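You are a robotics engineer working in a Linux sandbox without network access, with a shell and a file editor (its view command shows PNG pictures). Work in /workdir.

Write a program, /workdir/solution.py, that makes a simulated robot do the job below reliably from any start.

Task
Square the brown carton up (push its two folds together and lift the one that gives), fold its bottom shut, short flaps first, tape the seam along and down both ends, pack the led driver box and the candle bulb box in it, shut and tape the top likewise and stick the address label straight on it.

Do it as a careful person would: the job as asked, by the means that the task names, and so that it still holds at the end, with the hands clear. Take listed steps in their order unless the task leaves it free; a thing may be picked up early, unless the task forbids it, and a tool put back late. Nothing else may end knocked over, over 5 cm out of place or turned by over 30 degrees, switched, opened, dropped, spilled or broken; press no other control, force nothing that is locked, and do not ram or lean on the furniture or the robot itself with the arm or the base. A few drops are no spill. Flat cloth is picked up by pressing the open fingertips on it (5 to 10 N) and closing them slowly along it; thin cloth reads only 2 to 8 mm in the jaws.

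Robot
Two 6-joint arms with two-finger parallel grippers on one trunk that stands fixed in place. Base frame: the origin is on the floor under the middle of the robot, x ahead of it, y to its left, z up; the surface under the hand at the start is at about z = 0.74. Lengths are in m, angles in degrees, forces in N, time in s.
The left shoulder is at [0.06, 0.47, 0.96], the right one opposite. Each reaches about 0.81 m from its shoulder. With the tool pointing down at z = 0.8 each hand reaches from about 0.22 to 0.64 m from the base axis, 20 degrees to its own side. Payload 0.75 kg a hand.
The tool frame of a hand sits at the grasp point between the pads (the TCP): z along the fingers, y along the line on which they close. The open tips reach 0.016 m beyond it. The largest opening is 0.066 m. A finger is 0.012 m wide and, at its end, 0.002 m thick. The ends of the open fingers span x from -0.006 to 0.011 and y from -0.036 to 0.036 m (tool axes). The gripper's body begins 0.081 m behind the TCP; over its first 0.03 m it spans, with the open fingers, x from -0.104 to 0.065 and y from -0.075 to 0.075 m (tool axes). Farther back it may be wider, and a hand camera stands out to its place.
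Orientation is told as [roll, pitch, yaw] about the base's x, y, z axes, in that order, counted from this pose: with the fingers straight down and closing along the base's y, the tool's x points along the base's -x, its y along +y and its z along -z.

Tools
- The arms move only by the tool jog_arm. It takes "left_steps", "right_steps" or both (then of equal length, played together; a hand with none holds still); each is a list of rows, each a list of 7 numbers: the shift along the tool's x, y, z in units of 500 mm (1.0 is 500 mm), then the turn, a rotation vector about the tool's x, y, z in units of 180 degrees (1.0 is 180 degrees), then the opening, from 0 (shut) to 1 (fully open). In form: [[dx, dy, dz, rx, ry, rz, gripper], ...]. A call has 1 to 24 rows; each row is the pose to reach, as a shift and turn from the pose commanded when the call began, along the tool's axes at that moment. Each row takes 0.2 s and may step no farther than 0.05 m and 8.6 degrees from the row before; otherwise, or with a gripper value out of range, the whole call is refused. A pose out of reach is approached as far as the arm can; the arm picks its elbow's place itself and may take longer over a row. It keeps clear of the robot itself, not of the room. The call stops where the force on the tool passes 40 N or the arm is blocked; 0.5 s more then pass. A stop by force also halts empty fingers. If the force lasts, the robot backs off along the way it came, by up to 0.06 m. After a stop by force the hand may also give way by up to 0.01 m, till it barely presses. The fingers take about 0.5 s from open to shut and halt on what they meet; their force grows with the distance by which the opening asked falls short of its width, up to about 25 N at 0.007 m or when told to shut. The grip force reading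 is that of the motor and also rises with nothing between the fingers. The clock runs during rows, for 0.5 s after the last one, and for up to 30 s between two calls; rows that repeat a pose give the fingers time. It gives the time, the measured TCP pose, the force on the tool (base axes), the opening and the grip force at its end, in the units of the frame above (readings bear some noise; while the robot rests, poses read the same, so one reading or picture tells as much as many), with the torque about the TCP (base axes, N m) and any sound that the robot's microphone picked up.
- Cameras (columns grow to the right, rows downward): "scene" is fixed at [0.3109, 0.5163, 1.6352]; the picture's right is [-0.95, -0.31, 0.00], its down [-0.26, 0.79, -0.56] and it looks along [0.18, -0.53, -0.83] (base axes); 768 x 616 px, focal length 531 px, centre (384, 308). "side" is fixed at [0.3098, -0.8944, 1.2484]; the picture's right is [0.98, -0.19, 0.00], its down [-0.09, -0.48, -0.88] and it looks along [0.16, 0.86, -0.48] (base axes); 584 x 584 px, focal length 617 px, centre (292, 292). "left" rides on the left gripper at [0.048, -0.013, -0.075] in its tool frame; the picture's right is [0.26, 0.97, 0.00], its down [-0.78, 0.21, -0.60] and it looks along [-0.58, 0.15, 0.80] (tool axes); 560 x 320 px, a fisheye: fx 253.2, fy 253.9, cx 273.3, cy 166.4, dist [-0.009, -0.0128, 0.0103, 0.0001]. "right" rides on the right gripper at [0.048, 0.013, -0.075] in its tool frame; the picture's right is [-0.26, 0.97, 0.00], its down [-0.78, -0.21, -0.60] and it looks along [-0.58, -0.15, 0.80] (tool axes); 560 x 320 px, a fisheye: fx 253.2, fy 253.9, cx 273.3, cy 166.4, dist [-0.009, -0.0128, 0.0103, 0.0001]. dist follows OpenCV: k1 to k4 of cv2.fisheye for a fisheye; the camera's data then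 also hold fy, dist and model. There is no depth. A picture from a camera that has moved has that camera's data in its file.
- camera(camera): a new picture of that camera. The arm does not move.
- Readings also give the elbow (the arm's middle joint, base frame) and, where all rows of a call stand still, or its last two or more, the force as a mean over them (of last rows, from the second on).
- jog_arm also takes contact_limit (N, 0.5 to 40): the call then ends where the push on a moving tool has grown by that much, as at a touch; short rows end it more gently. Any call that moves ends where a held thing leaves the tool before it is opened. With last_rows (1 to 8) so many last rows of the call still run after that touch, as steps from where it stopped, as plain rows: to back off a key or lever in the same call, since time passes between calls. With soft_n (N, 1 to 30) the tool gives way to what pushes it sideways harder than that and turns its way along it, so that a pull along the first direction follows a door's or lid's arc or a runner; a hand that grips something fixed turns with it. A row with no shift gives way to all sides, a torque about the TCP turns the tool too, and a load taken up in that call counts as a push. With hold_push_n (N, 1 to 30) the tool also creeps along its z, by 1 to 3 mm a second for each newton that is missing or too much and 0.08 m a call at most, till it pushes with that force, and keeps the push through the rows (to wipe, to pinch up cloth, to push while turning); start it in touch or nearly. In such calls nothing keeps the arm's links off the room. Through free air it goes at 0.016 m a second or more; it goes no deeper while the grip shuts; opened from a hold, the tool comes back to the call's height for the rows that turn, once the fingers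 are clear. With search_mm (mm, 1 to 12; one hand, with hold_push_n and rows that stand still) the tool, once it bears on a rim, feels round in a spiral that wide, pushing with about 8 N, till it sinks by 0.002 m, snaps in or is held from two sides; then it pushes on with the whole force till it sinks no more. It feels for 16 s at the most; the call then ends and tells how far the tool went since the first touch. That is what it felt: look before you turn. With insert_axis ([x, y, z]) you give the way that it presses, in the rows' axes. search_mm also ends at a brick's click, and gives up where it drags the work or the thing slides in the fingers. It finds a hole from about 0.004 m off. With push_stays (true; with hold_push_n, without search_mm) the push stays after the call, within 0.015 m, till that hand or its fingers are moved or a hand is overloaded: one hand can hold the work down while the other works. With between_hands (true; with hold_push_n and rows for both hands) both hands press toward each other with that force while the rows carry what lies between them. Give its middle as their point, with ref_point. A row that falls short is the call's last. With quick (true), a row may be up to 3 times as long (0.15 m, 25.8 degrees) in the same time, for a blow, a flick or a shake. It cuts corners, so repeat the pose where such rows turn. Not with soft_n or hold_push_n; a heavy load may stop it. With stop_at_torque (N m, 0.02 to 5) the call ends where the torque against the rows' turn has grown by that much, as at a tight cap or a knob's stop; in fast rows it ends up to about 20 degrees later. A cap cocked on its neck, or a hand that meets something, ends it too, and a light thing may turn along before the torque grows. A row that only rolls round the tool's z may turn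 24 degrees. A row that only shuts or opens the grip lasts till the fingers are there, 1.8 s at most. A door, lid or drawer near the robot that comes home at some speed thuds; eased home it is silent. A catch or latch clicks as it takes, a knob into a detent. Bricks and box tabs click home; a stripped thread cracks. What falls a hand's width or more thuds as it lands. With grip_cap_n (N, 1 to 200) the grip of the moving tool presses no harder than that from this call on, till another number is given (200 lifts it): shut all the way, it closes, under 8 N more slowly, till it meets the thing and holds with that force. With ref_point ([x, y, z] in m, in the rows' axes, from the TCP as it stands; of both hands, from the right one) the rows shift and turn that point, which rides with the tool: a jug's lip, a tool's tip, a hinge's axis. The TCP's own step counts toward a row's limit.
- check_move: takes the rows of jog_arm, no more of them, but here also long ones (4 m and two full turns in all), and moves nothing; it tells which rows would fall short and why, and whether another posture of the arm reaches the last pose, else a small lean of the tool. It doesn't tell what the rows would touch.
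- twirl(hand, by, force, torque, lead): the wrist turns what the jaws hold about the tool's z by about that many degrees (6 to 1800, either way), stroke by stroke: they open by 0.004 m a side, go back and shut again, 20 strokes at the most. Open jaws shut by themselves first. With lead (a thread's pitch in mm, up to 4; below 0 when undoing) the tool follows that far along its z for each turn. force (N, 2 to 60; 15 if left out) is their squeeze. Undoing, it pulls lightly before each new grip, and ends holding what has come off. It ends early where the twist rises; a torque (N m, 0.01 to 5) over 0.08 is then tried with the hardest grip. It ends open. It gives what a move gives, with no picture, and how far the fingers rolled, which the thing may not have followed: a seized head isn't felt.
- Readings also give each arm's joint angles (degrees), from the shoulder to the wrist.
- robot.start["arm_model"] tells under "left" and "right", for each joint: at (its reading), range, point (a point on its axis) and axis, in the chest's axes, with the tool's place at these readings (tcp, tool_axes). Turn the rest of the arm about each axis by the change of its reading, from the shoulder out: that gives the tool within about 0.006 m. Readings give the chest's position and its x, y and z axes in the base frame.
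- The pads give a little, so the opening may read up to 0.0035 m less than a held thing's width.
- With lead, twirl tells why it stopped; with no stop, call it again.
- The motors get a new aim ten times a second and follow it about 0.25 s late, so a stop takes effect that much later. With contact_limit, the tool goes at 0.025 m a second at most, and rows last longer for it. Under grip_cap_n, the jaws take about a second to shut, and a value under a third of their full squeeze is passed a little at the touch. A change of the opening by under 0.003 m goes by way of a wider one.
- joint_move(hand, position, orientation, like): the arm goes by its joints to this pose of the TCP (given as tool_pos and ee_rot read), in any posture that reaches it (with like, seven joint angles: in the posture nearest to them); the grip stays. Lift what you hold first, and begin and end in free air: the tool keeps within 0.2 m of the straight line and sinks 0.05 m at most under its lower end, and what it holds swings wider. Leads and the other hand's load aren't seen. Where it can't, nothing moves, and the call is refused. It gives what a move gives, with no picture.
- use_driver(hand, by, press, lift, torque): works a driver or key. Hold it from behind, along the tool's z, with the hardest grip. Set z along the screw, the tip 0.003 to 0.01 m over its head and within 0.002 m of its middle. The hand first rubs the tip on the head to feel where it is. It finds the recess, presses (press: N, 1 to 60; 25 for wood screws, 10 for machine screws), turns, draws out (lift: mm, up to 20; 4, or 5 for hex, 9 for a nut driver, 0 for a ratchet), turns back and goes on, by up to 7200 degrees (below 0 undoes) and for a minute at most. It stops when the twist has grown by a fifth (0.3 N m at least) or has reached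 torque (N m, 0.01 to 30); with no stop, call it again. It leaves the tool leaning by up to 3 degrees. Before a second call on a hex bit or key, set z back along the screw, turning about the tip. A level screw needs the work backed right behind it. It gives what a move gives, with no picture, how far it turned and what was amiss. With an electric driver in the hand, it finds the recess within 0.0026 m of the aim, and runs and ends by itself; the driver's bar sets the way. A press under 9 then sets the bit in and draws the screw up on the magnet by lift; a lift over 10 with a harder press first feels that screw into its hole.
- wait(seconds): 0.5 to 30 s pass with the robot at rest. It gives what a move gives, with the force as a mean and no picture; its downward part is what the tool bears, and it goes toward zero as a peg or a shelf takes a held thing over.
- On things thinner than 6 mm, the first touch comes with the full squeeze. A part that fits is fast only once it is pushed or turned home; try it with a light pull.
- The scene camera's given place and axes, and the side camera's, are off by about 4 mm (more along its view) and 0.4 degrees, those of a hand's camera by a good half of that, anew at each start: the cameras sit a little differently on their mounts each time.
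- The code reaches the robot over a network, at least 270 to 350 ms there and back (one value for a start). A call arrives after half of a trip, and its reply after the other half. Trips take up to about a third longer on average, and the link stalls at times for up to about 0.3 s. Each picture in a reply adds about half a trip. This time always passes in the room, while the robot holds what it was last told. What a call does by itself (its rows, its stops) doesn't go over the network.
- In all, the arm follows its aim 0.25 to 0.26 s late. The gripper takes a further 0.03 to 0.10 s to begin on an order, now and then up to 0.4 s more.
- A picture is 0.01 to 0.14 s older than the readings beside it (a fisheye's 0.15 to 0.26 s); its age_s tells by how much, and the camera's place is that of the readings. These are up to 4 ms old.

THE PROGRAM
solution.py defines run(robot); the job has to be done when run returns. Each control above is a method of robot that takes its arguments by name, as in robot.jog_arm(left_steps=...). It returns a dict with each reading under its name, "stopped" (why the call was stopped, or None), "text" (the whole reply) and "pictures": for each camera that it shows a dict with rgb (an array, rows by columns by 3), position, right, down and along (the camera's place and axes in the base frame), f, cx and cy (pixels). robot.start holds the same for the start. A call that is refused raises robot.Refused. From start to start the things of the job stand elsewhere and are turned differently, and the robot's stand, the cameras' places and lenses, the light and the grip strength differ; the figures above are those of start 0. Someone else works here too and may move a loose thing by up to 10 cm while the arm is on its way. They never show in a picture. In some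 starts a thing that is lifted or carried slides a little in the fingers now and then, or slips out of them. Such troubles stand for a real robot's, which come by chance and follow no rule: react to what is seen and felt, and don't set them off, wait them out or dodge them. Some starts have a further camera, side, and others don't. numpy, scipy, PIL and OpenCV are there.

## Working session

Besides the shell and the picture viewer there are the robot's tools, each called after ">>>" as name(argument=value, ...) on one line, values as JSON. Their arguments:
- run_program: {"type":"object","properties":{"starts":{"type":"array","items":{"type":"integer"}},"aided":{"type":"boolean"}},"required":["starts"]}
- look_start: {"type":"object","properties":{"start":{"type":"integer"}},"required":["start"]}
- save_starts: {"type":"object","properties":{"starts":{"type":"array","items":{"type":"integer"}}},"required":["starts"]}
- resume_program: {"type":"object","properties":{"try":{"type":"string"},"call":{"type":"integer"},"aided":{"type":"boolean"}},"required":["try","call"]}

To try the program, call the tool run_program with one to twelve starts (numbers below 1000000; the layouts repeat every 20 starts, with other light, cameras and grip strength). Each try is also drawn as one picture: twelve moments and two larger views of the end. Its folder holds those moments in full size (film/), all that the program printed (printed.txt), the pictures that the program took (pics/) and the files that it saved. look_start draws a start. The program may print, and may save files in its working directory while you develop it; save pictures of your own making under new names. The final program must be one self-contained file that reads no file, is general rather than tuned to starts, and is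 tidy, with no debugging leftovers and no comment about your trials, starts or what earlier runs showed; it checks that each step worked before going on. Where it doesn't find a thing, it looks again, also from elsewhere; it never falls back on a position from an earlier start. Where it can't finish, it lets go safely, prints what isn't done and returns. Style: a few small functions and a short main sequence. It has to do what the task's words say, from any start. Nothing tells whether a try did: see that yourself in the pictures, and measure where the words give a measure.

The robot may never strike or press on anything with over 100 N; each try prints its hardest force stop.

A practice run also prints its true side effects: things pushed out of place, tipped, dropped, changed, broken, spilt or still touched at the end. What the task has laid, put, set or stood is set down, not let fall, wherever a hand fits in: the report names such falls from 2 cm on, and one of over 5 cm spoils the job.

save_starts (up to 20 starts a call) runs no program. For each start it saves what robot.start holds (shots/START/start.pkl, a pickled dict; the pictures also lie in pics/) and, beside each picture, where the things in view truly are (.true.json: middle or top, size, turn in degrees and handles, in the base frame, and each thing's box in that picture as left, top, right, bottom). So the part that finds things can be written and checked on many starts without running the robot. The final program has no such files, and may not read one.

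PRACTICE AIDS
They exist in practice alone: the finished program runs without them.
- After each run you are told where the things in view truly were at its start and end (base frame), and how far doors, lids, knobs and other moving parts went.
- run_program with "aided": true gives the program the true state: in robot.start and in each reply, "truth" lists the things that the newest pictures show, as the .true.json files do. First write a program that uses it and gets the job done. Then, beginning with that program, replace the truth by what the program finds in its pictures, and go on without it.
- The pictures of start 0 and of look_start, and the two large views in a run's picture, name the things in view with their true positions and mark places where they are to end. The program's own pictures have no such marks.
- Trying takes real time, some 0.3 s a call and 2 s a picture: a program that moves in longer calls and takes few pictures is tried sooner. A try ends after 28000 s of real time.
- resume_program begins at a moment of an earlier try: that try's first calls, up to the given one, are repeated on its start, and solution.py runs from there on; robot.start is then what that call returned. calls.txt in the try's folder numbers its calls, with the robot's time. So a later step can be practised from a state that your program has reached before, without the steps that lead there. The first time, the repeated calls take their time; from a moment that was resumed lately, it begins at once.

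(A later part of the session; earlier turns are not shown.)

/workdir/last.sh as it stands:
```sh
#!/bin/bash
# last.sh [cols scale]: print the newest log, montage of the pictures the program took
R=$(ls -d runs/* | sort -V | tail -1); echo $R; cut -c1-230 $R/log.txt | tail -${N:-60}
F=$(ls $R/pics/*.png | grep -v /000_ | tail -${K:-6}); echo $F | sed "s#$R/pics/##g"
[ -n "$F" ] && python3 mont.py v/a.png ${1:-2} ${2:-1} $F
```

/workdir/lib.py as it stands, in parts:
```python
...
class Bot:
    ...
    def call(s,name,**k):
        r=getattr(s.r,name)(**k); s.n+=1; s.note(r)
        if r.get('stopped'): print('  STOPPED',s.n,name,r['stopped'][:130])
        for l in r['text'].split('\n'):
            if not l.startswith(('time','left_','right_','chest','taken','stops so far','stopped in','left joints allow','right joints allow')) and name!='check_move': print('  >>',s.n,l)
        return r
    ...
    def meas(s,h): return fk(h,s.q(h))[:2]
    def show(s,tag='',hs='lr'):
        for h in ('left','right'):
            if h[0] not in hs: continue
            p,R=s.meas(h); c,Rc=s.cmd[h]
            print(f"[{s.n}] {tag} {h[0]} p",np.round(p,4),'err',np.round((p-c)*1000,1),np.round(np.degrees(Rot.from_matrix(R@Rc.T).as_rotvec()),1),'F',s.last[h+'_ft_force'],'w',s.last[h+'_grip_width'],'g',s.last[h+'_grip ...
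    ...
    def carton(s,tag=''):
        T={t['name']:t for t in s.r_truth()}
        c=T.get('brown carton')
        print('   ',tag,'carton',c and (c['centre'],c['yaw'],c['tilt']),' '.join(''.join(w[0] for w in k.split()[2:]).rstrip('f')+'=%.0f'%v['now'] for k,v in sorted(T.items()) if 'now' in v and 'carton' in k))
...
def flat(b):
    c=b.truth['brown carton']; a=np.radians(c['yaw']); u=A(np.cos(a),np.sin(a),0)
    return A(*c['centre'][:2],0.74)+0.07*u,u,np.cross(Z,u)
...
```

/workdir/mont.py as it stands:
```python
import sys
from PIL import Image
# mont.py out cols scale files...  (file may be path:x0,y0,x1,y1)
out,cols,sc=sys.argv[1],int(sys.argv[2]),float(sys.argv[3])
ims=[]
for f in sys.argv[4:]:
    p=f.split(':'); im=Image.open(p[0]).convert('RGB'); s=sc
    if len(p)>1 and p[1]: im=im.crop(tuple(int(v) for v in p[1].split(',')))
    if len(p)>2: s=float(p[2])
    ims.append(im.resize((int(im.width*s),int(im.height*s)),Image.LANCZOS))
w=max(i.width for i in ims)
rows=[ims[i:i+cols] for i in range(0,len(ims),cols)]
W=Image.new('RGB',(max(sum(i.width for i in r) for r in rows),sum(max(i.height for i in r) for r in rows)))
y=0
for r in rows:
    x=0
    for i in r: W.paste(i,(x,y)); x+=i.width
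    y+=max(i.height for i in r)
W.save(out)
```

```bash
cd /workdir; ./last.sh 4 0.7 | cut -c1-130
```

```text
runs/012_start10
[46] th3 r p [ 0.4484 -0.1298  0.7629] err [  9.1 -15.9  -3.7] [-1.3  0.3 -1. ] F [8.3, -0.1, -5.3] w 0.0659 g 0.1
     carton ([0.44, 0.118, 0.742], -89.0, 0) bb=0 bt=0 bw=178 fb=0 ft=0 lb=0 lt=0 lw=2 rb=-0 rt=-0
[47] th6 r p [ 0.4468 -0.1297  0.7697] err [  7.5 -16.4  -3.8] [-1.5  0.5 -0.8] F [5.1, -3.6, -5.5] w 0.0659 g 0.1
     carton ([0.441, 0.117, 0.744], -88.0, 1) bb=0 bt=0 bw=178 fb=0 ft=0 lb=0 lt=0 lw=2 rb=-0 rt=-0
[48] th10 r p [ 0.45   -0.1289  0.7797] err [ 10.7 -17.   -3.2] [-1.2 -0.  -0.5] F [0.1, -7.4, -5.8] w 0.0659 g 0.1
     carton ([0.442, 0.118, 0.747], -88.0, 3) bb=0 bt=0 bw=178 fb=0 ft=0 lb=0 lt=0 lw=2 rb=-0 rt=-0
[49] th15 r p [ 0.4466 -0.127   0.7919] err [  7.3 -11.9  -2.4] [-1.  -0.2 -0.4] F [9.1, 3.1, -4.6] w 0.0659 g 0.1
     carton ([0.438, 0.119, 0.75], -88.0, 5) bb=0 bt=0 bw=178 fb=0 ft=0 lb=0 lt=0 lw=2 rb=-0 rt=-0
[51] th25 r p [ 0.4505 -0.1226  0.8154] err [ 11.4 -16.   -1.1] [-0.7 -0.4 -0.6] F [1.1, -5.8, -4.0] w 0.0659 g 0.1
     carton ([0.438, 0.121, 0.757], -88.0, 9) bb=0 bt=0 bw=178 fb=0 ft=0 lb=0 lt=0 lw=2 rb=-0 rt=-0 rw=2
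[52] th40 r p [ 0.4601 -0.1127  0.8467] err [ 21.3 -26.5   0.5] [-1.2 -0.9 -0.6] F [0.3, -10.6, -2.2] w 0.0659 g 0.0
     carton ([0.439, 0.125, 0.766], -88.0, 14) bb=0 bt=0 bw=178 fb=0 ft=0 lb=0 lt=0 lw=2 rb=-0 rt=-0 rw=2
[53] th55 r p [ 0.473  -0.0997  0.8713] err [ 34.7 -41.4   1.2] [-2.  -1.5 -1.2] F [-8.2, -20.8, 5.1] w 0.0659 g 0.0
     carton ([0.443, 0.133, 0.773], -87.0, 19) bb=0 bt=0 bw=178 fb=0 ft=0 lb=0 lt=0 lw=2 rb=-0 rt=-0 rw=2
[55] th70 r p [ 0.4486 -0.0372  0.8872] err [ 10.9 -12.5   0.9] [-0.7 -0.3 -1.4] F [-8.9, -14.3, 1.4] w 0.0659 g 0.2
     carton ([0.439, 0.126, 0.742], -89.0, 0) bb=0 bt=0 bw=113 fb=1 ft=0 lb=0 lt=0 lw=67 rb=-0 rt=-0 rw=67
[56] th85 r p [ 0.4623 -0.013   0.8958] err [ 25.2 -25.2   1.8] [-1.3 -0.8 -1. ] F [-10.6, -19.1, 2.2] w 0.0659 g 0.0
     carton ([0.44, 0.125, 0.742], -89.0, 0) bb=0 bt=0 bw=102 fb=1 ft=0 lb=0 lt=0 lw=78 rb=-0 rt=-0 rw=78
Traceback (most recent call last):
  File "solution.py", line 6, in run
    exec(open('/workdir/exp.py').read(),globals()); main(robot)
                                                    ~~~~^^^^^^^
  File "<string>", line 8, in main
  File "/workdir/lib.py", line 126, in go
    return s.rows(out,**k)
           ~~~~~~^^^^^^^^^
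  File "/workdir/lib.py", line 103, in rows
    if q is None or (q<LO-1).any() or (q>HI+1).any(): raise ValueError(f'out of reach {h} {p} {q}')
                                                      ^^^^^^^^^^^^^^^^^^^^^^^^^^^^^^^^^^^^^^^^^^^^^
ValueError: out of reach right [0.4367 0.0375 0.8939] None

065_side.png 070_side.png
```

View /workdir/v/a.png

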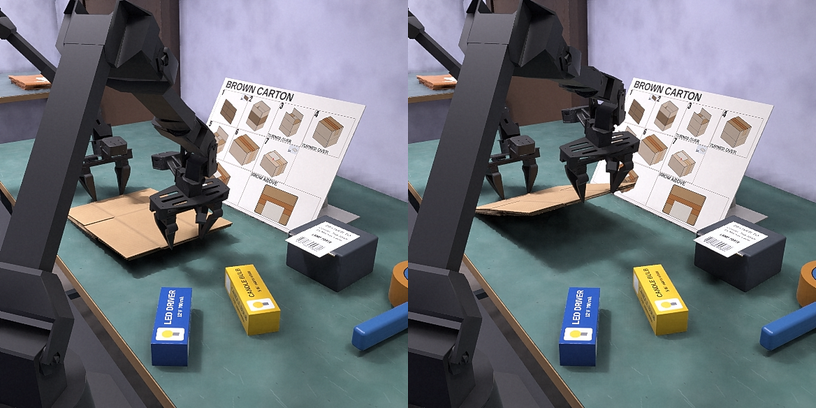

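```bash
cd /workdir; tail -3 runs/012_start10/calls.txt; cat > exp.py <<'E'
def main(robot):
    b=Bot(robot,'/workdir/runs/012_start10/state_56.pkl')
    o,u,v=flat(b)
    b.pic('side'); b.pic('scene')
    p=b.meas('right')[0]
    for d in (0.0,0.01,0.02,0.04,0.07):
        b.go(right=(p+d*u,),step=0.005); b.show(f'{d}','r'); b.carton()
    b.call('wait',seconds=10); b.carton(); b.pic('side')
E
```

```text
54 92.3 s camera
55 94.0 s jog_arm
56 95.7 s jog_arm
```

>>> resume_program(try="012_start10", call=56, aided=true)

```text
start 10: the program ran to its end; ended at 117 s after 9 calls; force stops 0; side effects: none; picture: runs/013_start10/film.png
truly, at the start (base frame, m): brown carton middle [0.378, 0.083, 0.742], turned 9.0 degrees; led driver box middle [0.314, -0.302, 0.76], turned 55.0 degrees; brown carton inside top [0.385, 0.039, 0.813], turned 9.0 degrees; candle bulb box middle [0.453, -0.313, 0.76], turned 69.0 degrees; address label middle [0.622, -0.304, 0.815], turned -84.0 degrees; brown carton left bottom flap middle [0.362, -0.003, 0.748], turned to 0.0 degrees (shut 90.0, open 0.0); brown carton left wall middle [0.348, 0.078, 0.748], turned to 2.0 degrees (shut 90.0, open 0.0); brown carton front bottom flap middle [0.392, -0.002, 0.742], turned to 0.0 degrees (shut 90.0, open 0.0); brown carton left top flap middle [0.335, 0.16, 0.748], turned to 0.0 degrees (shut 90.0, open 0.0); brown carton front top flap middle [0.364, 0.168, 0.742], turned to 0.0 degrees (shut 90.0, open 0.0); label feeder middle [0.648, -0.301, 0.777], turned -84.0 degrees; brown carton back wall middle [0.516, 0.106, 0.751], turned to 178.0 degrees (shut 90.0, open 0.0); brown carton back bottom flap middle [0.53, 0.021, 0.751], turned to 0.0 degrees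 (shut 90.0, open 0.0); brown carton back top flap middle [0.502, 0.191, 0.751], turned to 0.0 degrees (shut 90.0, open 0.0); brown carton right bottom flap middle [0.559, 0.03, 0.744], turned to -0.0 degrees (shut 90.0, open 0.0); brown carton right top flap middle [0.532, 0.192, 0.744], turned to -0.0 degrees (shut 90.0, open 0.0)
truly, at the end (base frame, m): brown carton middle [0.438, 0.115, 0.742], turned -87.0 degrees; led driver box middle [0.314, -0.302, 0.76], turned 55.0 degrees; brown carton inside top [0.393, 0.113, 0.813], turned -87.0 degrees; candle bulb box middle [0.453, -0.313, 0.76], turned 69.0 degrees; address label middle [0.622, -0.304, 0.815], turned -84.0 degrees; brown carton left wall middle [0.436, 0.157, 0.783], turned to 32.6 degrees (shut 90.0, open 0.0); brown carton left top flap middle [0.518, 0.16, 0.783], turned to 0.0 degrees (shut 90.0, open 0.0); brown carton left bottom flap middle [0.354, 0.153, 0.783], turned to 0.0 degrees (shut 90.0, open 0.0); brown carton back wall middle [0.443, -0.003, 0.821], turned to 147.4 degrees (shut 90.0, open 0.0); brown carton right wall middle [0.445, -0.045, 0.78], turned to 32.6 degrees (shut 90.0, open 0.0); brown carton back top flap middle [0.529, 0.001, 0.821], turned to 0.4 degrees (shut 90.0, open 0.0); brown carton front top flap middle [0.524, 0.119, 0.742], turned to 0.1 degrees (shut 90.0, open 0.0); brown carton front bottom flap middle [0.352, 0.111, 0.742], turned to 1.0 degrees (shut 90.0, open 0.0); brown carton right top flap middle [0.527, -0.041, 0.78], turned to -0.0 degrees (shut 90.0, open 0.0); brown carton back bottom flap middle [0.357, -0.007, 0.821], turned to 0.2 degrees (shut 90.0, open 0.0); brown carton right bottom flap middle [0.363, -0.049, 0.78], turned to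 -0.0 degrees (shut 90.0, open 0.0)
truly, parts that move: brown carton left bottom flap turns from 90 (shut) to 0 (open) degrees: 0 at the start, 0 to 0 on the way, 0 at the end; brown carton left wall turns from 90 (shut) to 0 (open) degrees: 2 at the start, 2 to 78.1 on the way, 32.6 at the end; brown carton front bottom flap turns from 90 (shut) to 0 (open) degrees: 0 at the start, 0 to 1 on the way, 1 at the end; brown carton left top flap turns from 90 (shut) to 0 (open) degrees: 0 at the start, 0 to 0 on the way, 0 at the end; brown carton front top flap turns from 90 (shut) to 0 (open) degrees: 0 at the start, 0 to 0.1 on the way, 0.1 at the end; brown carton back wall turns from 90 (shut) to 0 (open) degrees: 178 at the start, 101.9 to 178 on the way, 147.4 at the end; brown carton back bottom flap turns from 90 (shut) to 0 (open) degrees: 0 at the start, 0 to 0.2 on the way, 0.2 at the end; brown carton back top flap turns from 90 (shut) to 0 (open) degrees: 0 at the start, 0 to 0.5 on the way, 0.4 at the end
```

```bash
cd /workdir; ./last.sh 3 0.8 | cut -c1-130
```

```text
runs/013_start10
[59] 0.0 r p [ 0.4652 -0.0197  0.8955] err [ 2.8 -6.7 -0.7] [-0.7  0.3 -0.3] F [-2.2, -3.4, -3.3] w 0.0659 g 0.1
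     carton ([0.438, 0.117, 0.742], -87.0, 0) bb=0 bt=0 bw=102 fb=1 ft=0 lb=0 lt=0 lw=78 rb=-0 rt=-0 rw=78
[60] 0.01 r p [ 0.4655 -0.0268  0.895 ] err [ 3.  -3.8 -1.1] [-0.5  0.  -0.2] F [13.9, 11.7, 0.7] w 0.0659 g 0.1
     carton ([0.438, 0.115, 0.742], -87.0, 0) bb=0 bt=0 bw=104 fb=1 ft=0 lb=0 lt=0 lw=76 rb=-0 rt=-0 rw=76
[61] 0.02 r p [ 0.4647 -0.0372  0.8961] err [ 2.  -4.3 -0.1] [-0.5  0.  -0.1] F [12.6, 10.5, -0.1] w 0.0659 g 0.0
     carton ([0.438, 0.115, 0.744], -87.0, 1) bb=0 bt=0 bw=110 fb=1 ft=0 lb=0 lt=0 lw=70 rb=-0 rt=-0 rw=70
[62] 0.04 r p [ 0.4647 -0.0562  0.8948] err [ 1.6 -3.3 -1.4] [-0.4 -0.   0. ] F [12.7, 10.0, -0.2] w 0.0659 g 0.1
     carton ([0.438, 0.115, 0.748], -88.0, 3) bb=0 bt=0 bw=120 fb=1 ft=0 lb=0 lt=0 lw=60 rb=-0 rt=-0 rw=60
[63] 0.07 r p [ 0.4636 -0.0835  0.8956] err [ 0.  -0.6 -0.6] [-0.2  0.2  0.3] F [10.6, 7.9, -0.4] w 0.0659 g 0.0
     carton ([0.438, 0.115, 0.742], -87.0, 0) bb=0 bt=0 bw=147 fb=1 ft=0 lb=0 lt=0 lw=33 rb=-0 rt=-0 rw=33
     carton ([0.438, 0.115, 0.742], -87.0, 0) bb=0 bt=0 bw=147 fb=1 ft=0 lb=0 lt=0 lw=33 rb=-0 rt=-0 rw=33
075_side.png 076_scene.png 085_side.png
```

View /workdir/v/a.png

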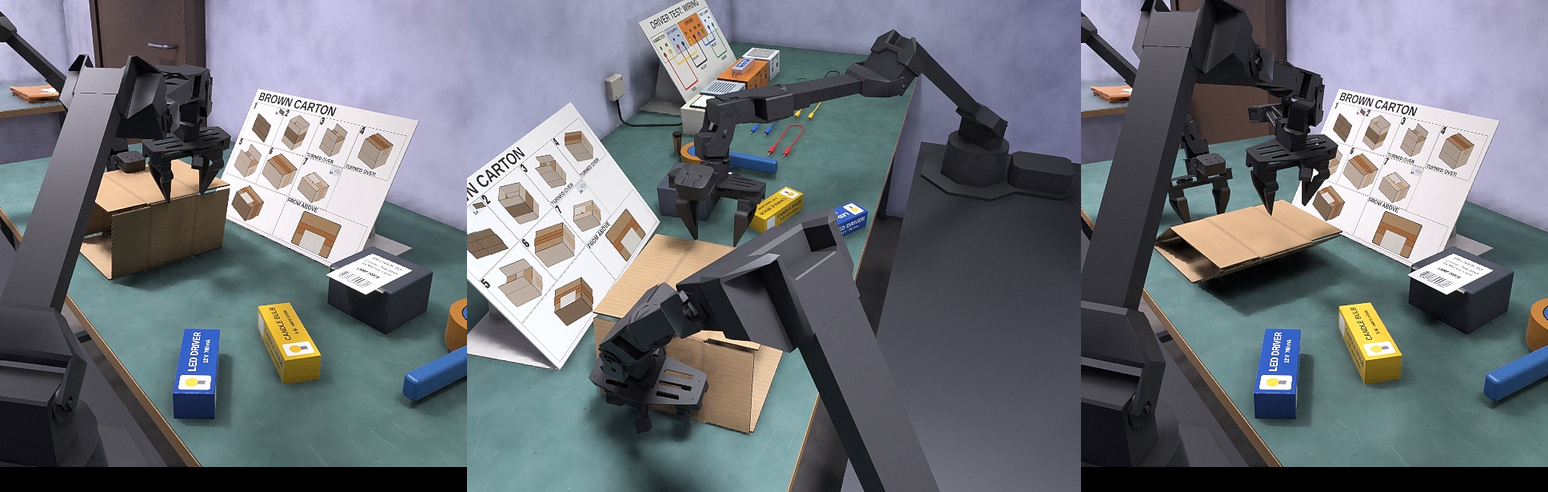

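```bash
cd /workdir && ls && cat lib.py && cat exp.py && cat solution.py && cat last.sh
```

```text
__pycache__
an1.py
an2.py
an2g.py
cal1.py
cal2.py
crop3d.py
exp.py
last.sh
lib.py
mont.py
pics
runs
shots
solution.py
start0
tab.py
v
vis.py
import numpy as np, time, os, sys, pickle, json
from scipy.spatial.transform import Rotation as Rot
from scipy.optimize import least_squares
np.set_printoptions(precision=4,suppress=True,linewidth=170)
R0=np.diag([-1.,1,-1])
A=lambda *a: np.array(a,float)
def unit(v): v=np.asarray(v,float); return v/np.linalg.norm(v)
def rot(axis,deg): return Rot.from_rotvec(unit(axis)*np.radians(deg)).as_matrix()
X,Y,Z=np.eye(3)
def rpy(r,p,y): return Rot.from_euler('xyz',[r,p,y],degrees=True).as_matrix()@R0
def to_rpy(R): return Rot.from_matrix(R@R0).as_euler('xyz',degrees=True)
def frame(z,y):
    z=unit(z); y=np.asarray(y,float); y=unit(y-z*(y@z)); return np.c_[np.cross(y,z),y,z]
def fk(side,q):
    """q: 6 joint angles deg"""
    s=1 if side=='right' else -1
    q=np.radians(q)
    R=Rot.from_rotvec(Z*q[0]*s).as_matrix(); p=A(0.06,-0.47*s,0.96); pts=[p]
    R=R@Rot.from_rotvec(Y*q[1]).as_matrix(); p=p+R@A(0.05955,0,0.3); pts.append(p)
    R=R@Rot.from_rotvec(Y*(q[2]-np.pi/2)).as_matrix(); p=p+R@A(0.3,0,0); pts.append(p)
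    R=R@Rot.from_rotvec(X*q[3]*s).as_matrix()@Rot.from_rotvec(Y*q[4]).as_matrix()@Rot.from_rotvec(X*q[5]*s).as_matrix()
    p=p+R@A(0.1997,0,0)
    return p,R@np.array([[0,0,1],[0,1,0],[-1,0,0.]]),pts
LO=A(-175,-104,2,-175,-105,-175); HI=A(175,70,178,175,126,175)
def ik(side,p,R,flip=False):
    s=1 if side=='right' else -1
    w=p-0.1997*R[:,2]-A(0.06,-0.47*s,0.96)
    q0=np.arctan2(w[1],w[0]); r=np.hypot(w[0],w[1]); d=np.linalg.norm(w)
    a=np.hypot(.05955,.3); b=.3
    if d>a+b: return None
    e1=np.arctan2(w[2],r)+np.arccos(np.clip((a*a+d*d-b*b)/(2*a*d),-1,1))
    q1=np.arctan2(.3,.05955)-e1
    e2=np.arctan2(w[2]-a*np.sin(e1),r-a*np.cos(e1))
    q2=-e2-q1+np.pi/2
    Rf=Rot.from_rotvec(Z*q0).as_matrix()@Rot.from_rotvec(Y*(-e2)).as_matrix()
    M=Rf.T@R@np.array([[0,0,1],[0,1,0],[-1,0,0.]]).T
    e=Rot.from_matrix(M).as_euler('XYX',degrees=True)
    if flip: e=A(e[0]+180,-e[1],e[2]+180); e=(e+180)%360-180
    return A(np.degrees(q0)*s,np.degrees(q1),np.degrees(q2),e[0]*s,e[1],e[2]*s)

def ik_near(side,p,R,q):
    c=[ik(side,p,R,f) for f in (False,True)]
    if c[0] is None: return None
    c=[q+(x-q+180)%360-180 for x in c]
    return min(c,key=lambda x:np.abs(x-q).sum())
def play(side,q):
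    a=0.306*np.cos(np.radians(78.8-q[1])); b=0.3*np.cos(np.radians(q[1]+q[2]-90))
    return A(0,0.25+3.4*a+0.9*b,0.48,0,-0.06,0),A(0.17,0.25+1.4*a+1.0*b,0.58,0.25,0.3,0.24)
OFFS={10:{'left':A(0.1,0.2,-0.8,-1.0,2.0,-3.4),'right':A(0.6,0.5,-0.3,-2.4,0.2,-0.5)},
      11:{'left':A(1.6,0.1,-0.2,-3.4,-0.7,2.6),'right':A(-0.9,0.2,-0.3,2.2,1.1,0.4)}}
class Bot:
    def __init__(s,robot,state=None,offs=None):
        sys.stdout=open('log.txt','w',buffering=1)
        s.r=robot; s.last=robot.start; s.truth={}; s.n=0; s.mem={}
        s.note(robot.start)
        if state:
            s.__dict__.update(pickle.load(open(state,'rb'))); s.note(robot.start)
        else:
            s.dq=offs or {h:np.zeros(6) for h in ('left','right')}; s.sent={}; s.cmd={}; s.qd={}; s.dir={}; s.open={}
            for h in ('left','right'): s.sync(h); s.open[h]=1.0
    def sync(s,h):
        s.sent[h]=s.read(h); s.cmd[h]=s.meas(h); s.qd[h]=s.q(h); s.dir[h]=np.zeros(6)
    def save(s):
        pickle.dump({k:v for k,v in s.__dict__.items() if k not in('r',)},open(f'state_{s.n}.pkl','wb'))
    def note(s,r):
        if 'left_tool_pos' in r: s.last={k:v for k,v in r.items() if k!='pictures'}
        s.tr=r.get('truth',[])
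        for t in s.tr: s.truth[t['name']]=t
    def call(s,name,**k):
        r=getattr(s.r,name)(**k); s.n+=1; s.note(r)
        if r.get('stopped'): print('  STOPPED',s.n,name,r['stopped'][:130])
        for l in r['text'].split('\n'):
            if not l.startswith(('time','left_','right_','chest','taken','stops so far','stopped in','left joints allow','right joints allow')) and name!='check_move': print('  >>',s.n,l)
        return r
    def read(s,h): return np.array(s.last[h+'_tool_pos']),rpy(*s.last[h+'_ee_rot'])
    def q(s,h):
        j=np.delete(np.array(s.last[h+'_joint angles']),2); q=ik_near(h,*s.read(h),j)
        return (j if q is None else np.clip(q,j-0.05,j+0.05))+s.dq[h]
    def meas(s,h): return fk(h,s.q(h))[:2]
    def show(s,tag='',hs='lr'):
        for h in ('left','right'):
            if h[0] not in hs: continue
            p,R=s.meas(h); c,Rc=s.cmd[h]
            print(f"[{s.n}] {tag} {h[0]} p",np.round(p,4),'err',np.round((p-c)*1000,1),np.round(np.degrees(Rot.from_matrix(R@Rc.T).as_rotvec()),1),'F',s.last[h+'_ft_force'],'w',s.last[h+'_grip_width'],'g',s.last[h+'_gripper_force'])
    def aim(s,h,q):
        s.dir[h]=np.clip(s.dir[h]+(q-s.qd[h])/0.15,-1,1); s.qd[h]=q
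        b,d=play(h,q); qc=q-s.dq[h]-b+d*s.dir[h]
        return qc,fk(h,qc)[:2]
    def jm(s,h,p,R,flip=False):
        q=ik(h,np.array(p,float),R,flip); qc,(pc,Rc)=s.aim(h,q)
        r=s.call('joint_move',hand=h,position=[float(v) for v in pc],orientation=[float(v) for v in to_rpy(Rc)],like=[float(v) for v in np.insert(qc,2,0)])
        s.cmd[h]=(np.array(p,float),R); s.sent[h]=(pc,Rc)
        if r['stopped']: s.sync(h)
        s.save(); return r
    def rows(s,paths,**k):
        n=len(next(iter(paths.values())))
        for i in range(0,n,24):
            args={}
            for h,P in paths.items():
                p0,Ra=s.sent[h]; rows=[]
                for p,R,g in P[i:i+24]:
                    q=ik_near(h,p,R,s.qd[h])
                    if q is None or (q<LO-1).any() or (q>HI+1).any(): raise ValueError(f'out of reach {h} {p} {q}')
                    qc,(pc,Rc)=s.aim(h,q)
                    rows.append([*map(float,Ra.T@(pc-p0)/0.5),*map(float,Rot.from_matrix(Ra.T@Rc).as_rotvec()/np.pi),float(g)])
                args[h+'_steps']=rows; s.sent[h]=(pc,Rc); s.cmd[h]=(p,R); s.open[h]=g
            r=s.call('jog_arm',**args,**k)
            if r['stopped'] or 'out of reach' in r['text']:
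                for h in paths: s.sync(h)
            s.save()
            if r['stopped']: break
        return r
    def go(s,left=None,right=None,step=0.03,turn=6,hold=0,**k):
        """each: list of (p,R,g) waypoints (None keeps)"""
        W={h:(w if isinstance(w,list) else [w]) for h,w in (('left',left),('right',right)) if w is not None}
        cur={h:(*s.cmd[h],s.open[h]) for h in W}; out={h:[] for h in W}
        for i in range(len(next(iter(W.values())))):
            nx={h:tuple(c if v is None else v for v,c in zip((tuple(W[h][i])+(None,None))[:3],cur[h])) for h in W}
            rv={h:Rot.from_matrix(nx[h][1]@cur[h][1].T).as_rotvec() for h in W}
            n=max(1,*[int(np.ceil(max(np.linalg.norm(nx[h][0]-cur[h][0])/step,np.degrees(np.linalg.norm(rv[h]))/turn)-1e-6)) for h in W])
            for h in W:
                for j in range(1,n+1):
                    t=j/n; out[h].append((cur[h][0]+(nx[h][0]-cur[h][0])*t,Rot.from_rotvec(rv[h]*t).as_matrix()@cur[h][1],cur[h][2]+(nx[h][2]-cur[h][2])*t))
            cur=nx
        for h in W: out[h]+=[out[h][-1]]*hold
        return s.rows(out,**k)
    def by(s,h,d,**k): return s.go(**{h:(s.cmd[h][0]+np.array(d,float),)},**k)
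    def grip(s,h,g,hold=3,**k): return s.go(**{h:(None,None,g)},hold=hold,**k)
    def pic(s,c): 
        r=s.call('camera',camera=c); s.save(); return r['pictures'][c]
    def carton(s,tag=''):
        T={t['name']:t for t in s.r_truth()}
        c=T.get('brown carton')
        print('   ',tag,'carton',c and (c['centre'],c['yaw'],c['tilt']),' '.join(''.join(w[0] for w in k.split()[2:]).rstrip('f')+'=%.0f'%v['now'] for k,v in sorted(T.items()) if 'now' in v and 'carton' in k))
    def r_truth(s): return s.tr

tip=lambda p,R:np.array(p,float)-0.016*R[:,2]
def flat(b):
    c=b.truth['brown carton']; a=np.radians(c['yaw']); u=A(np.cos(a),np.sin(a),0)
    return A(*c['centre'][:2],0.74)+0.07*u,u,np.cross(Z,u)
def cr(a,b): return a[0]*b[1]-a[1]*b[0]
def push_path(o,u,r,f,ang,c=0.112):
    """r,f in carton axes; returns contact points and final centre"""
    pts=[]; o=o.copy(); th=0; n=max(1,int(abs(ang)/3)); B=np.c_[u,np.cross(Z,u),Z]
    for i in range(n+1):
        Rm=rot(Z,ang*i/n)@B; pts.append((o+Rm@r,Rm@f,o.copy()))
        o=o+Rm@f*(c*c/cr(r,f))*np.radians(ang/n)
    return pts
def drag(b,o,goal):
    R=down('left',[o,goal],-20)
    b.go(left=(tip(o+0.05*Z,R),R,0)); b.go(left=(tip(o+0.007*Z,R),),step=0.015)
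    b.go(left=(tip(goal+0.007*Z,R),),step=0.015); b.show('drag','l')
    b.go(left=b.meas('left')); b.by('left',0.05*Z)
def arrange(b,goal,gy):
    b.jm('left',tip(flat(b)[0]+0.1*Z,rpy(0,0,-20)),rpy(0,0,-20))
    for it in range(6):
        o,u,v=flat(b); dy=(gy-b.truth['brown carton']['yaw']+180)%360-180
        print('flat',o,dy)
        if abs(dy)<3: break
        a=np.clip(dy,-55,55); best=None
        for s in (1,-1):
            r=A(s*0.145,-s*np.sign(a)*0.121,0); f=A(0,s*np.sign(a),0)
            P=push_path(o,u,r,f,a); mid=(P[0][2]+P[-1][2])/2
            sh=A(0.43,0.2,0.74)-mid if abs(a)>10 else 0*Z
            xs=[(p-f*0.02+sh)[0] for p,f,_ in P]; dx=max(0.27-min(xs),0)-max(max(xs)-0.64,0); sh=sh+dx*X; cost=abs(dx)
            if best is None or cost<best[0]: best=(cost,r,f,sh)
        _,r,f,sh=best
        if np.linalg.norm(sh)>0.02:
            drag(b,o,o+sh); o,u,v=flat(b); print('  dragged',o)
        P=push_path(o,u,r,f,a); off=0.008
        p0=P[0][0]-P[0][1]*0.03; R=down('left',p0,-20)
        b.go(left=[(tip(p0+0.05*Z,R),R,0),(tip(p0+0.004*Z,R),)])
        b.go(left=[(tip(p-f*off+0.004*Z,down('left',p,-20)),down('left',p,-20)) for p,f,_ in P],step=0.015); b.show('push','l')
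        print('  expect',P[-1][2]); b.go(left=[(b.cmd['left'][0]-P[-1][1]*0.01,),(b.cmd['left'][0]-P[-1][1]*0.01+0.05*Z,)])
    drag(b,o,goal); print('final',flat(b))

def down(h,pts,yaw=0,reach=0.575):
    sh=A(.06,.47 if h=='left' else -.47,.96); pts=np.atleast_2d(pts)
    far=pts[np.argmax(np.linalg.norm(pts-sh,axis=1))]; d=unit((far-sh)*[1,1,0])
    for t in np.arange(0,61,1.0):
        R=rot(np.cross(d,Z),t)@rpy(0,0,yaw)
        if np.linalg.norm(pts-0.216*R[:,2]-sh,axis=1).max()<reach: break
    return R
def main(robot):
    b=Bot(robot,'/workdir/runs/012_start10/state_56.pkl')
    o,u,v=flat(b)
    b.pic('side'); b.pic('scene')
    p=b.meas('right')[0]
    for d in (0.0,0.01,0.02,0.04,0.07):
        b.go(right=(p+d*u,),step=0.005); b.show(f'{d}','r'); b.carton()
    b.call('wait',seconds=10); b.carton(); b.pic('side')
import sys; sys.path.insert(0,'/workdir')
from lib import *
import traceback
def run(robot):
    try:
        exec(open('/workdir/exp.py').read(),globals()); main(robot)
    except Exception: print(traceback.format_exc()[-700:])
#!/bin/bash
# last.sh [cols scale]: print the newest log, montage of the pictures the program took
R=$(ls -d runs/* | sort -V | tail -1); echo $R; cut -c1-230 $R/log.txt | tail -${N:-60}
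F=$(ls $R/pics/*.png | grep -v /000_ | tail -${K:-6}); echo $F | sed "s#$R/pics/##g"
[ -n "$F" ] && python3 mont.py v/a.png ${1:-2} ${2:-1} $F
```

```bash
cd /workdir && cat vis.py && cat mont.py && ls runs && ls runs/013_start10 && python3 -c "
import json
d=json.load(open('shots/10/pics/000_scene.true.json'))
print(json.dumps(d,indent=None)[:6000])
"
```

```text
from lib import *
import cv2
from PIL import Image
class Cam:
    def __init__(s,p):
        s.rgb=np.asarray(p['rgb']); s.p=np.array(p['position'],float)
        M=np.c_[p['right'],p['down'],p['along']]; U,_,V=np.linalg.svd(M); s.R=U@V
        s.f=A(p['f'],p.get('fy',p['f'])); s.c=A(p['cx'],p['cy']); s.k=np.array(p['dist']) if p.get('model')=='fisheye' else None
    def moved(s,x):
        import copy; c=copy.copy(s); c.p=s.p+x[:3]; c.R=Rot.from_rotvec(x[3:6]).as_matrix()@s.R; return c
    def proj(s,P):
        d=(np.asarray(P)-s.p)@s.R
        if s.k is None: return s.c+s.f*d[...,:2]/np.maximum(d[...,2:],1e-3)-0.5
        r=np.linalg.norm(d[...,:2],axis=-1,keepdims=True)+1e-12; t=np.arctan2(r,d[...,2:]); t2=np.minimum(t*t,2.0)
        return s.c+s.f*d[...,:2]/r*t*(1+t2*(s.k[0]+t2*(s.k[1]+t2*(s.k[2]+t2*s.k[3]))))-0.5
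    def ray(s,uv):
        m=(np.asarray(uv,float)+0.5-s.c)/s.f
        if s.k is None: d=np.concatenate([m,np.ones_like(m[...,:1])],-1)
        else:
            r=np.linalg.norm(m,axis=-1,keepdims=True)+1e-12; t=r.copy()
            for _ in range(6): t2=t*t; t=r/(1+t2*(s.k[0]+t2*(s.k[1]+t2*(s.k[2]+t2*s.k[3]))))
            d=np.concatenate([m/r*np.sin(t),np.cos(t)],-1)
        return (d/np.linalg.norm(d,axis=-1,keepdims=True))@s.R.T
    def onz(s,uv,z):
        d=s.ray(uv); return s.p+d*((z-s.p[2])/d[...,2:])
    def rect(s,o,ex,ey,w,h,res,img=None):
        a,b=np.meshgrid((np.arange(round(w/res))+.5)*res-w/2,h/2-(np.arange(round(h/res))+.5)*res)
        uv=s.proj(o+a[...,None]*ex+b[...,None]*ey).astype(np.float32)
        return cv2.remap(s.rgb if img is None else img,uv[...,0],uv[...,1],cv2.INTER_CUBIC)
def loadpic(f):
    p=json.load(open(f[:-4]+'.json')); p['rgb']=np.array(Image.open(f).convert('RGB')); return p
def tile(ims,cols,name='v/a.png'):
    h=max(i.shape[0] for i in ims); w=max(i.shape[1] for i in ims); n=-(-len(ims)//cols)
    W=np.zeros((h*n,w*cols,3),np.uint8)
    for k,i in enumerate(ims): W[k//cols*h:k//cols*h+i.shape[0],k%cols*w:k%cols*w+i.shape[1]]=i if i.ndim==3 else i[...,None]
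    Image.fromarray(W).save(name)
def flat_truth(T):
    c=T['brown carton']; a=np.radians(c['yaw']); u=A(np.cos(a),np.sin(a),0)
    return A(*c['centre'][:2],0.74)+0.07*u,u,np.cross(Z,u)
from scipy.ndimage import map_coordinates, gaussian_filter1d
def seg(a,b,n,m=0.008):
    a,b=A(*a),A(*b); L=np.linalg.norm(b-a); t=np.linspace(m,L-m,max(2,int(L/0.01)))/L
    return a+t[:,None]*(b-a),np.tile(A(*n),(len(t),1))
def flat_edges():
    E=[]
    for s in (1,-1):
        E+=[seg((-.167,s*.1185,.007),(-.032,s*.1185,.012),(0,s,0)),seg((-.026,s*.1212,.0125),(.168,s*.1212,.0125),(0,s,0)),
            seg((-.167,s*.05,.007),(-.167,s*.1185,.007),(-1,0,0)),seg((.168,s*.05,.0125),(.168,s*.121,.0125),(1,0,0)),
            seg((-.032,s*.05,.012),(-.032,s*.1185,.012),(1,0,0)),seg((-.026,s*.05,.0125),(-.026,s*.121,.0125),(-1,0,0))]
    E+=[seg((-.171,-.047,.007),(-.171,.047,.007),(-1,0,0)),seg((.171,-.047,.0125),(.171,.047,.0125),(1,0,0))]
    return np.vstack([e[0] for e in E]),np.vstack([e[1] for e in E])
def find_edges(cam,F,P,T,N,rng,valid=None,thr=4):
    uv=cam.proj(P); t=cam.proj(P+T*1e-3)-uv; n=t[:,::-1]*[1,-1]; n/=np.linalg.norm(n,axis=1,keepdims=True)+1e-12
    n*=np.sign(((cam.proj(P+N*1e-3)-uv)*n).sum(1))[:,None]
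    s=np.arange(-rng-2,rng+2.01,0.5); Q=uv[:,None]+s[None,:,None]*n[:,None]
    pr=map_coordinates(F,[Q[...,1],Q[...,0]],order=1,mode='nearest')
    g=-gaussian_filter1d(pr,1.6,axis=1,order=1)*2
    ok=map_coordinates(np.ones(F.shape,np.float32) if valid is None else valid.astype(np.float32),[Q[...,1],Q[...,0]],order=0,cval=0)>0.5
    g=g*ok; g[:,:4]=0; g[:,-4:]=0
    k=np.clip((g*(1-0.5*(s/(rng+2))**2)).argmax(1),1,len(s)-2); i=np.arange(len(P))
    a,b,c=g[i,k-1],g[i,k],g[i,k+1]; d=s[k]+0.5*np.clip(0.5*(a-c)/np.minimum(a-2*b+c,-1e-6),-1,1)
    return uv+d[:,None]*n,n,(b>thr)&(a>0)&(c>0)
import sys
from PIL import Image
# mont.py out cols scale files...  (file may be path:x0,y0,x1,y1)
out,cols,sc=sys.argv[1],int(sys.argv[2]),float(sys.argv[3])
ims=[]
for f in sys.argv[4:]:
    p=f.split(':'); im=Image.open(p[0]).convert('RGB'); s=sc
    if len(p)>1 and p[1]: im=im.crop(tuple(int(v) for v in p[1].split(',')))
    if len(p)>2: s=float(p[2])
    ims.append(im.resize((int(im.width*s),int(im.height*s)),Image.LANCZOS))
w=max(i.width for i in ims)
rows=[ims[i:i+cols] for i in range(0,len(ims),cols)]
W=Image.new('RGB',(max(sum(i.width for i in r) for r in rows),sum(max(i.height for i in r) for r in rows)))
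y=0
for r in rows:
    x=0
    for i in r: W.paste(i,(x,y)); x+=i.width
    y+=max(i.height for i in r)
W.save(out)
002_start4
003_start11
004_start12
005_start12
005_start4
006_start10
006_start11
007_start10
008_start10
009_start10
010_start10
011_start10
012_start10
013_start10
calls.txt
film
film.png
log.txt
pics
printed.txt
solution.py
state_57.pkl
state_58.pkl
state_59.pkl
state_60.pkl
state_61.pkl
state_62.pkl
state_63.pkl
state_65.pkl
{"time_s": 0.0, "things": [{"name": "brown carton", "centre": [0.378, 0.083, 0.742], "size": [0.2, 0.101, 0.004], "yaw": 9.0, "tilt": 0, "foot_top_z": [0.74, 0.743], "box": [306, 421, 429, 483]}, {"name": "led driver box", "centre": [0.314, -0.302, 0.76], "size": [0.135, 0.05, 0.04], "yaw": 55.0, "tilt": 0, "foot_top_z": [0.74, 0.78], "box": [422, 264, 465, 310]}, {"name": "brown carton inside", "top": [0.385, 0.039, 0.813], "size": [0.188, 0.128], "yaw": 9.0}, {"name": "candle bulb box", "centre": [0.453, -0.313, 0.76], "size": [0.135, 0.05, 0.04], "yaw": 69.0, "tilt": 0, "foot_top_z": [0.74, 0.78], "box": [351, 234, 421, 294]}, {"name": "address label", "centre": [0.622, -0.304, 0.815], "size": [0.076, 0.114, 0.0], "yaw": -84.0, "tilt": 0, "foot_top_z": [0.814, 0.816], "box": [256, 209, 331, 238]}, {"name": "brown carton left bottom flap", "centre": [0.362, -0.003, 0.748], "handles": [[0.388, -0.026, 0.749]], "moves": "turns", "axis": [0.99, 0.16, 0.03], "pivot": [0.356, 0.032, 0.748], "now": 0.0, "shut_open": [90.0, 0.0], "box": [328, 373, 431, 421]}, {"name": "brown carton left wall", "centre": [0.348, 0.078, 0.748], "moves": "turns", "axis": [0.16, -0.99, 0.0], "pivot": [0.417, 0.09, 0.749], "now": 2.0, "shut_open": [90.0, 0.0], "box": [310, 407, 429, 479]}, {"name": "brown carton front bottom flap", "centre": [0.392, -0.002, 0.742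], "handles": [[0.365, -0.034, 0.742]], "moves": "turns", "axis": [-0.99, -0.16, 0.0], "pivot": [0.386, 0.033, 0.742], "now": 0.0, "shut_open": [90.0, 0.0], "box": [325, 375, 431, 411]}, {"name": "brown carton left top flap", "centre": [0.335, 0.16, 0.748], "handles": [[0.33, 0.186, 0.748]], "moves": "turns", "axis": [-0.99, -0.16, -0.03], "pivot": [0.341, 0.124, 0.748], "now": 0.0, "shut_open": [90.0, 0.0], "box": [298, 461, 418, 527]}, {"name": "brown carton front top flap", "centre": [0.364, 0.168, 0.742], "handles": [[0.359, 0.195, 0.742]], "moves": "turns", "axis": [0.99, 0.16, 0.0], "pivot": [0.37, 0.133, 0.742], "now": 0.0, "shut_open": [90.0, 0.0], "box": [248, 467, 418, 532]}, {"name": "label feeder", "centre": [0.648, -0.301, 0.777], "size": [0.12, 0.118, 0.075], "yaw": -84.0, "tilt": 0, "foot_top_z": [0.74, 0.815], "box": [237, 203, 320, 277]}, {"name": "brown carton back wall", "centre": [0.516, 0.106, 0.751], "moves": "turns", "axis": [0.16, -0.99, 0.0], "pivot": [0.615, 0.123, 0.749], "now": 178.0, "shut_open": [90.0, 0.0], "box": [156, 389, 327, 465]}, {"name": "brown carton back bottom flap", "centre": [0.53, 0.021, 0.751], "handles": [[0.567, -0.001, 0.751]], "moves": "turns", "axis": [0.99, 0.16, 0.0], "pivot": [0.524, 0.056, 0.751], "now": 0.0, "shut_open": [90.0, 0.0], "box": [189, 357, 335, 405]}, {"name": "brown carton back top flap", "centre": [0.502, 0.191, 0.751], "handles": [[0.497, 0.218, 0.751]], "moves": "turns", "axis": [-0.99, -0.16, 0.0], "pivot": [0.508, 0.156, 0.751], "now": 0.0, "shut_open": [90.0, 0.0], "box": [134, 445, 306, 512]}, {"name": "brown carton right bottom flap", "centre": [0.559, 0.03, 0.744], "handles": [[0.542, -0.001, 0.743]], "moves": "turns", "axis": [-0.99, -0.16, -0.03], "pivot": [0.553, 0.065, 0.744], "now": -0.0,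 "shut_open": [90.0, 0.0]}, {"name": "brown carton right top flap", "centre": [0.532, 0.192, 0.744], "handles": [[0.528, 0.219, 0.744]], "moves": "turns", "axis": [0.99, 0.16, 0.03], "pivot": [0.538, 0.157, 0.744], "now": -0.0, "shut_open": [90.0, 0.0], "box": [181, 497, 244, 507]}]}
```

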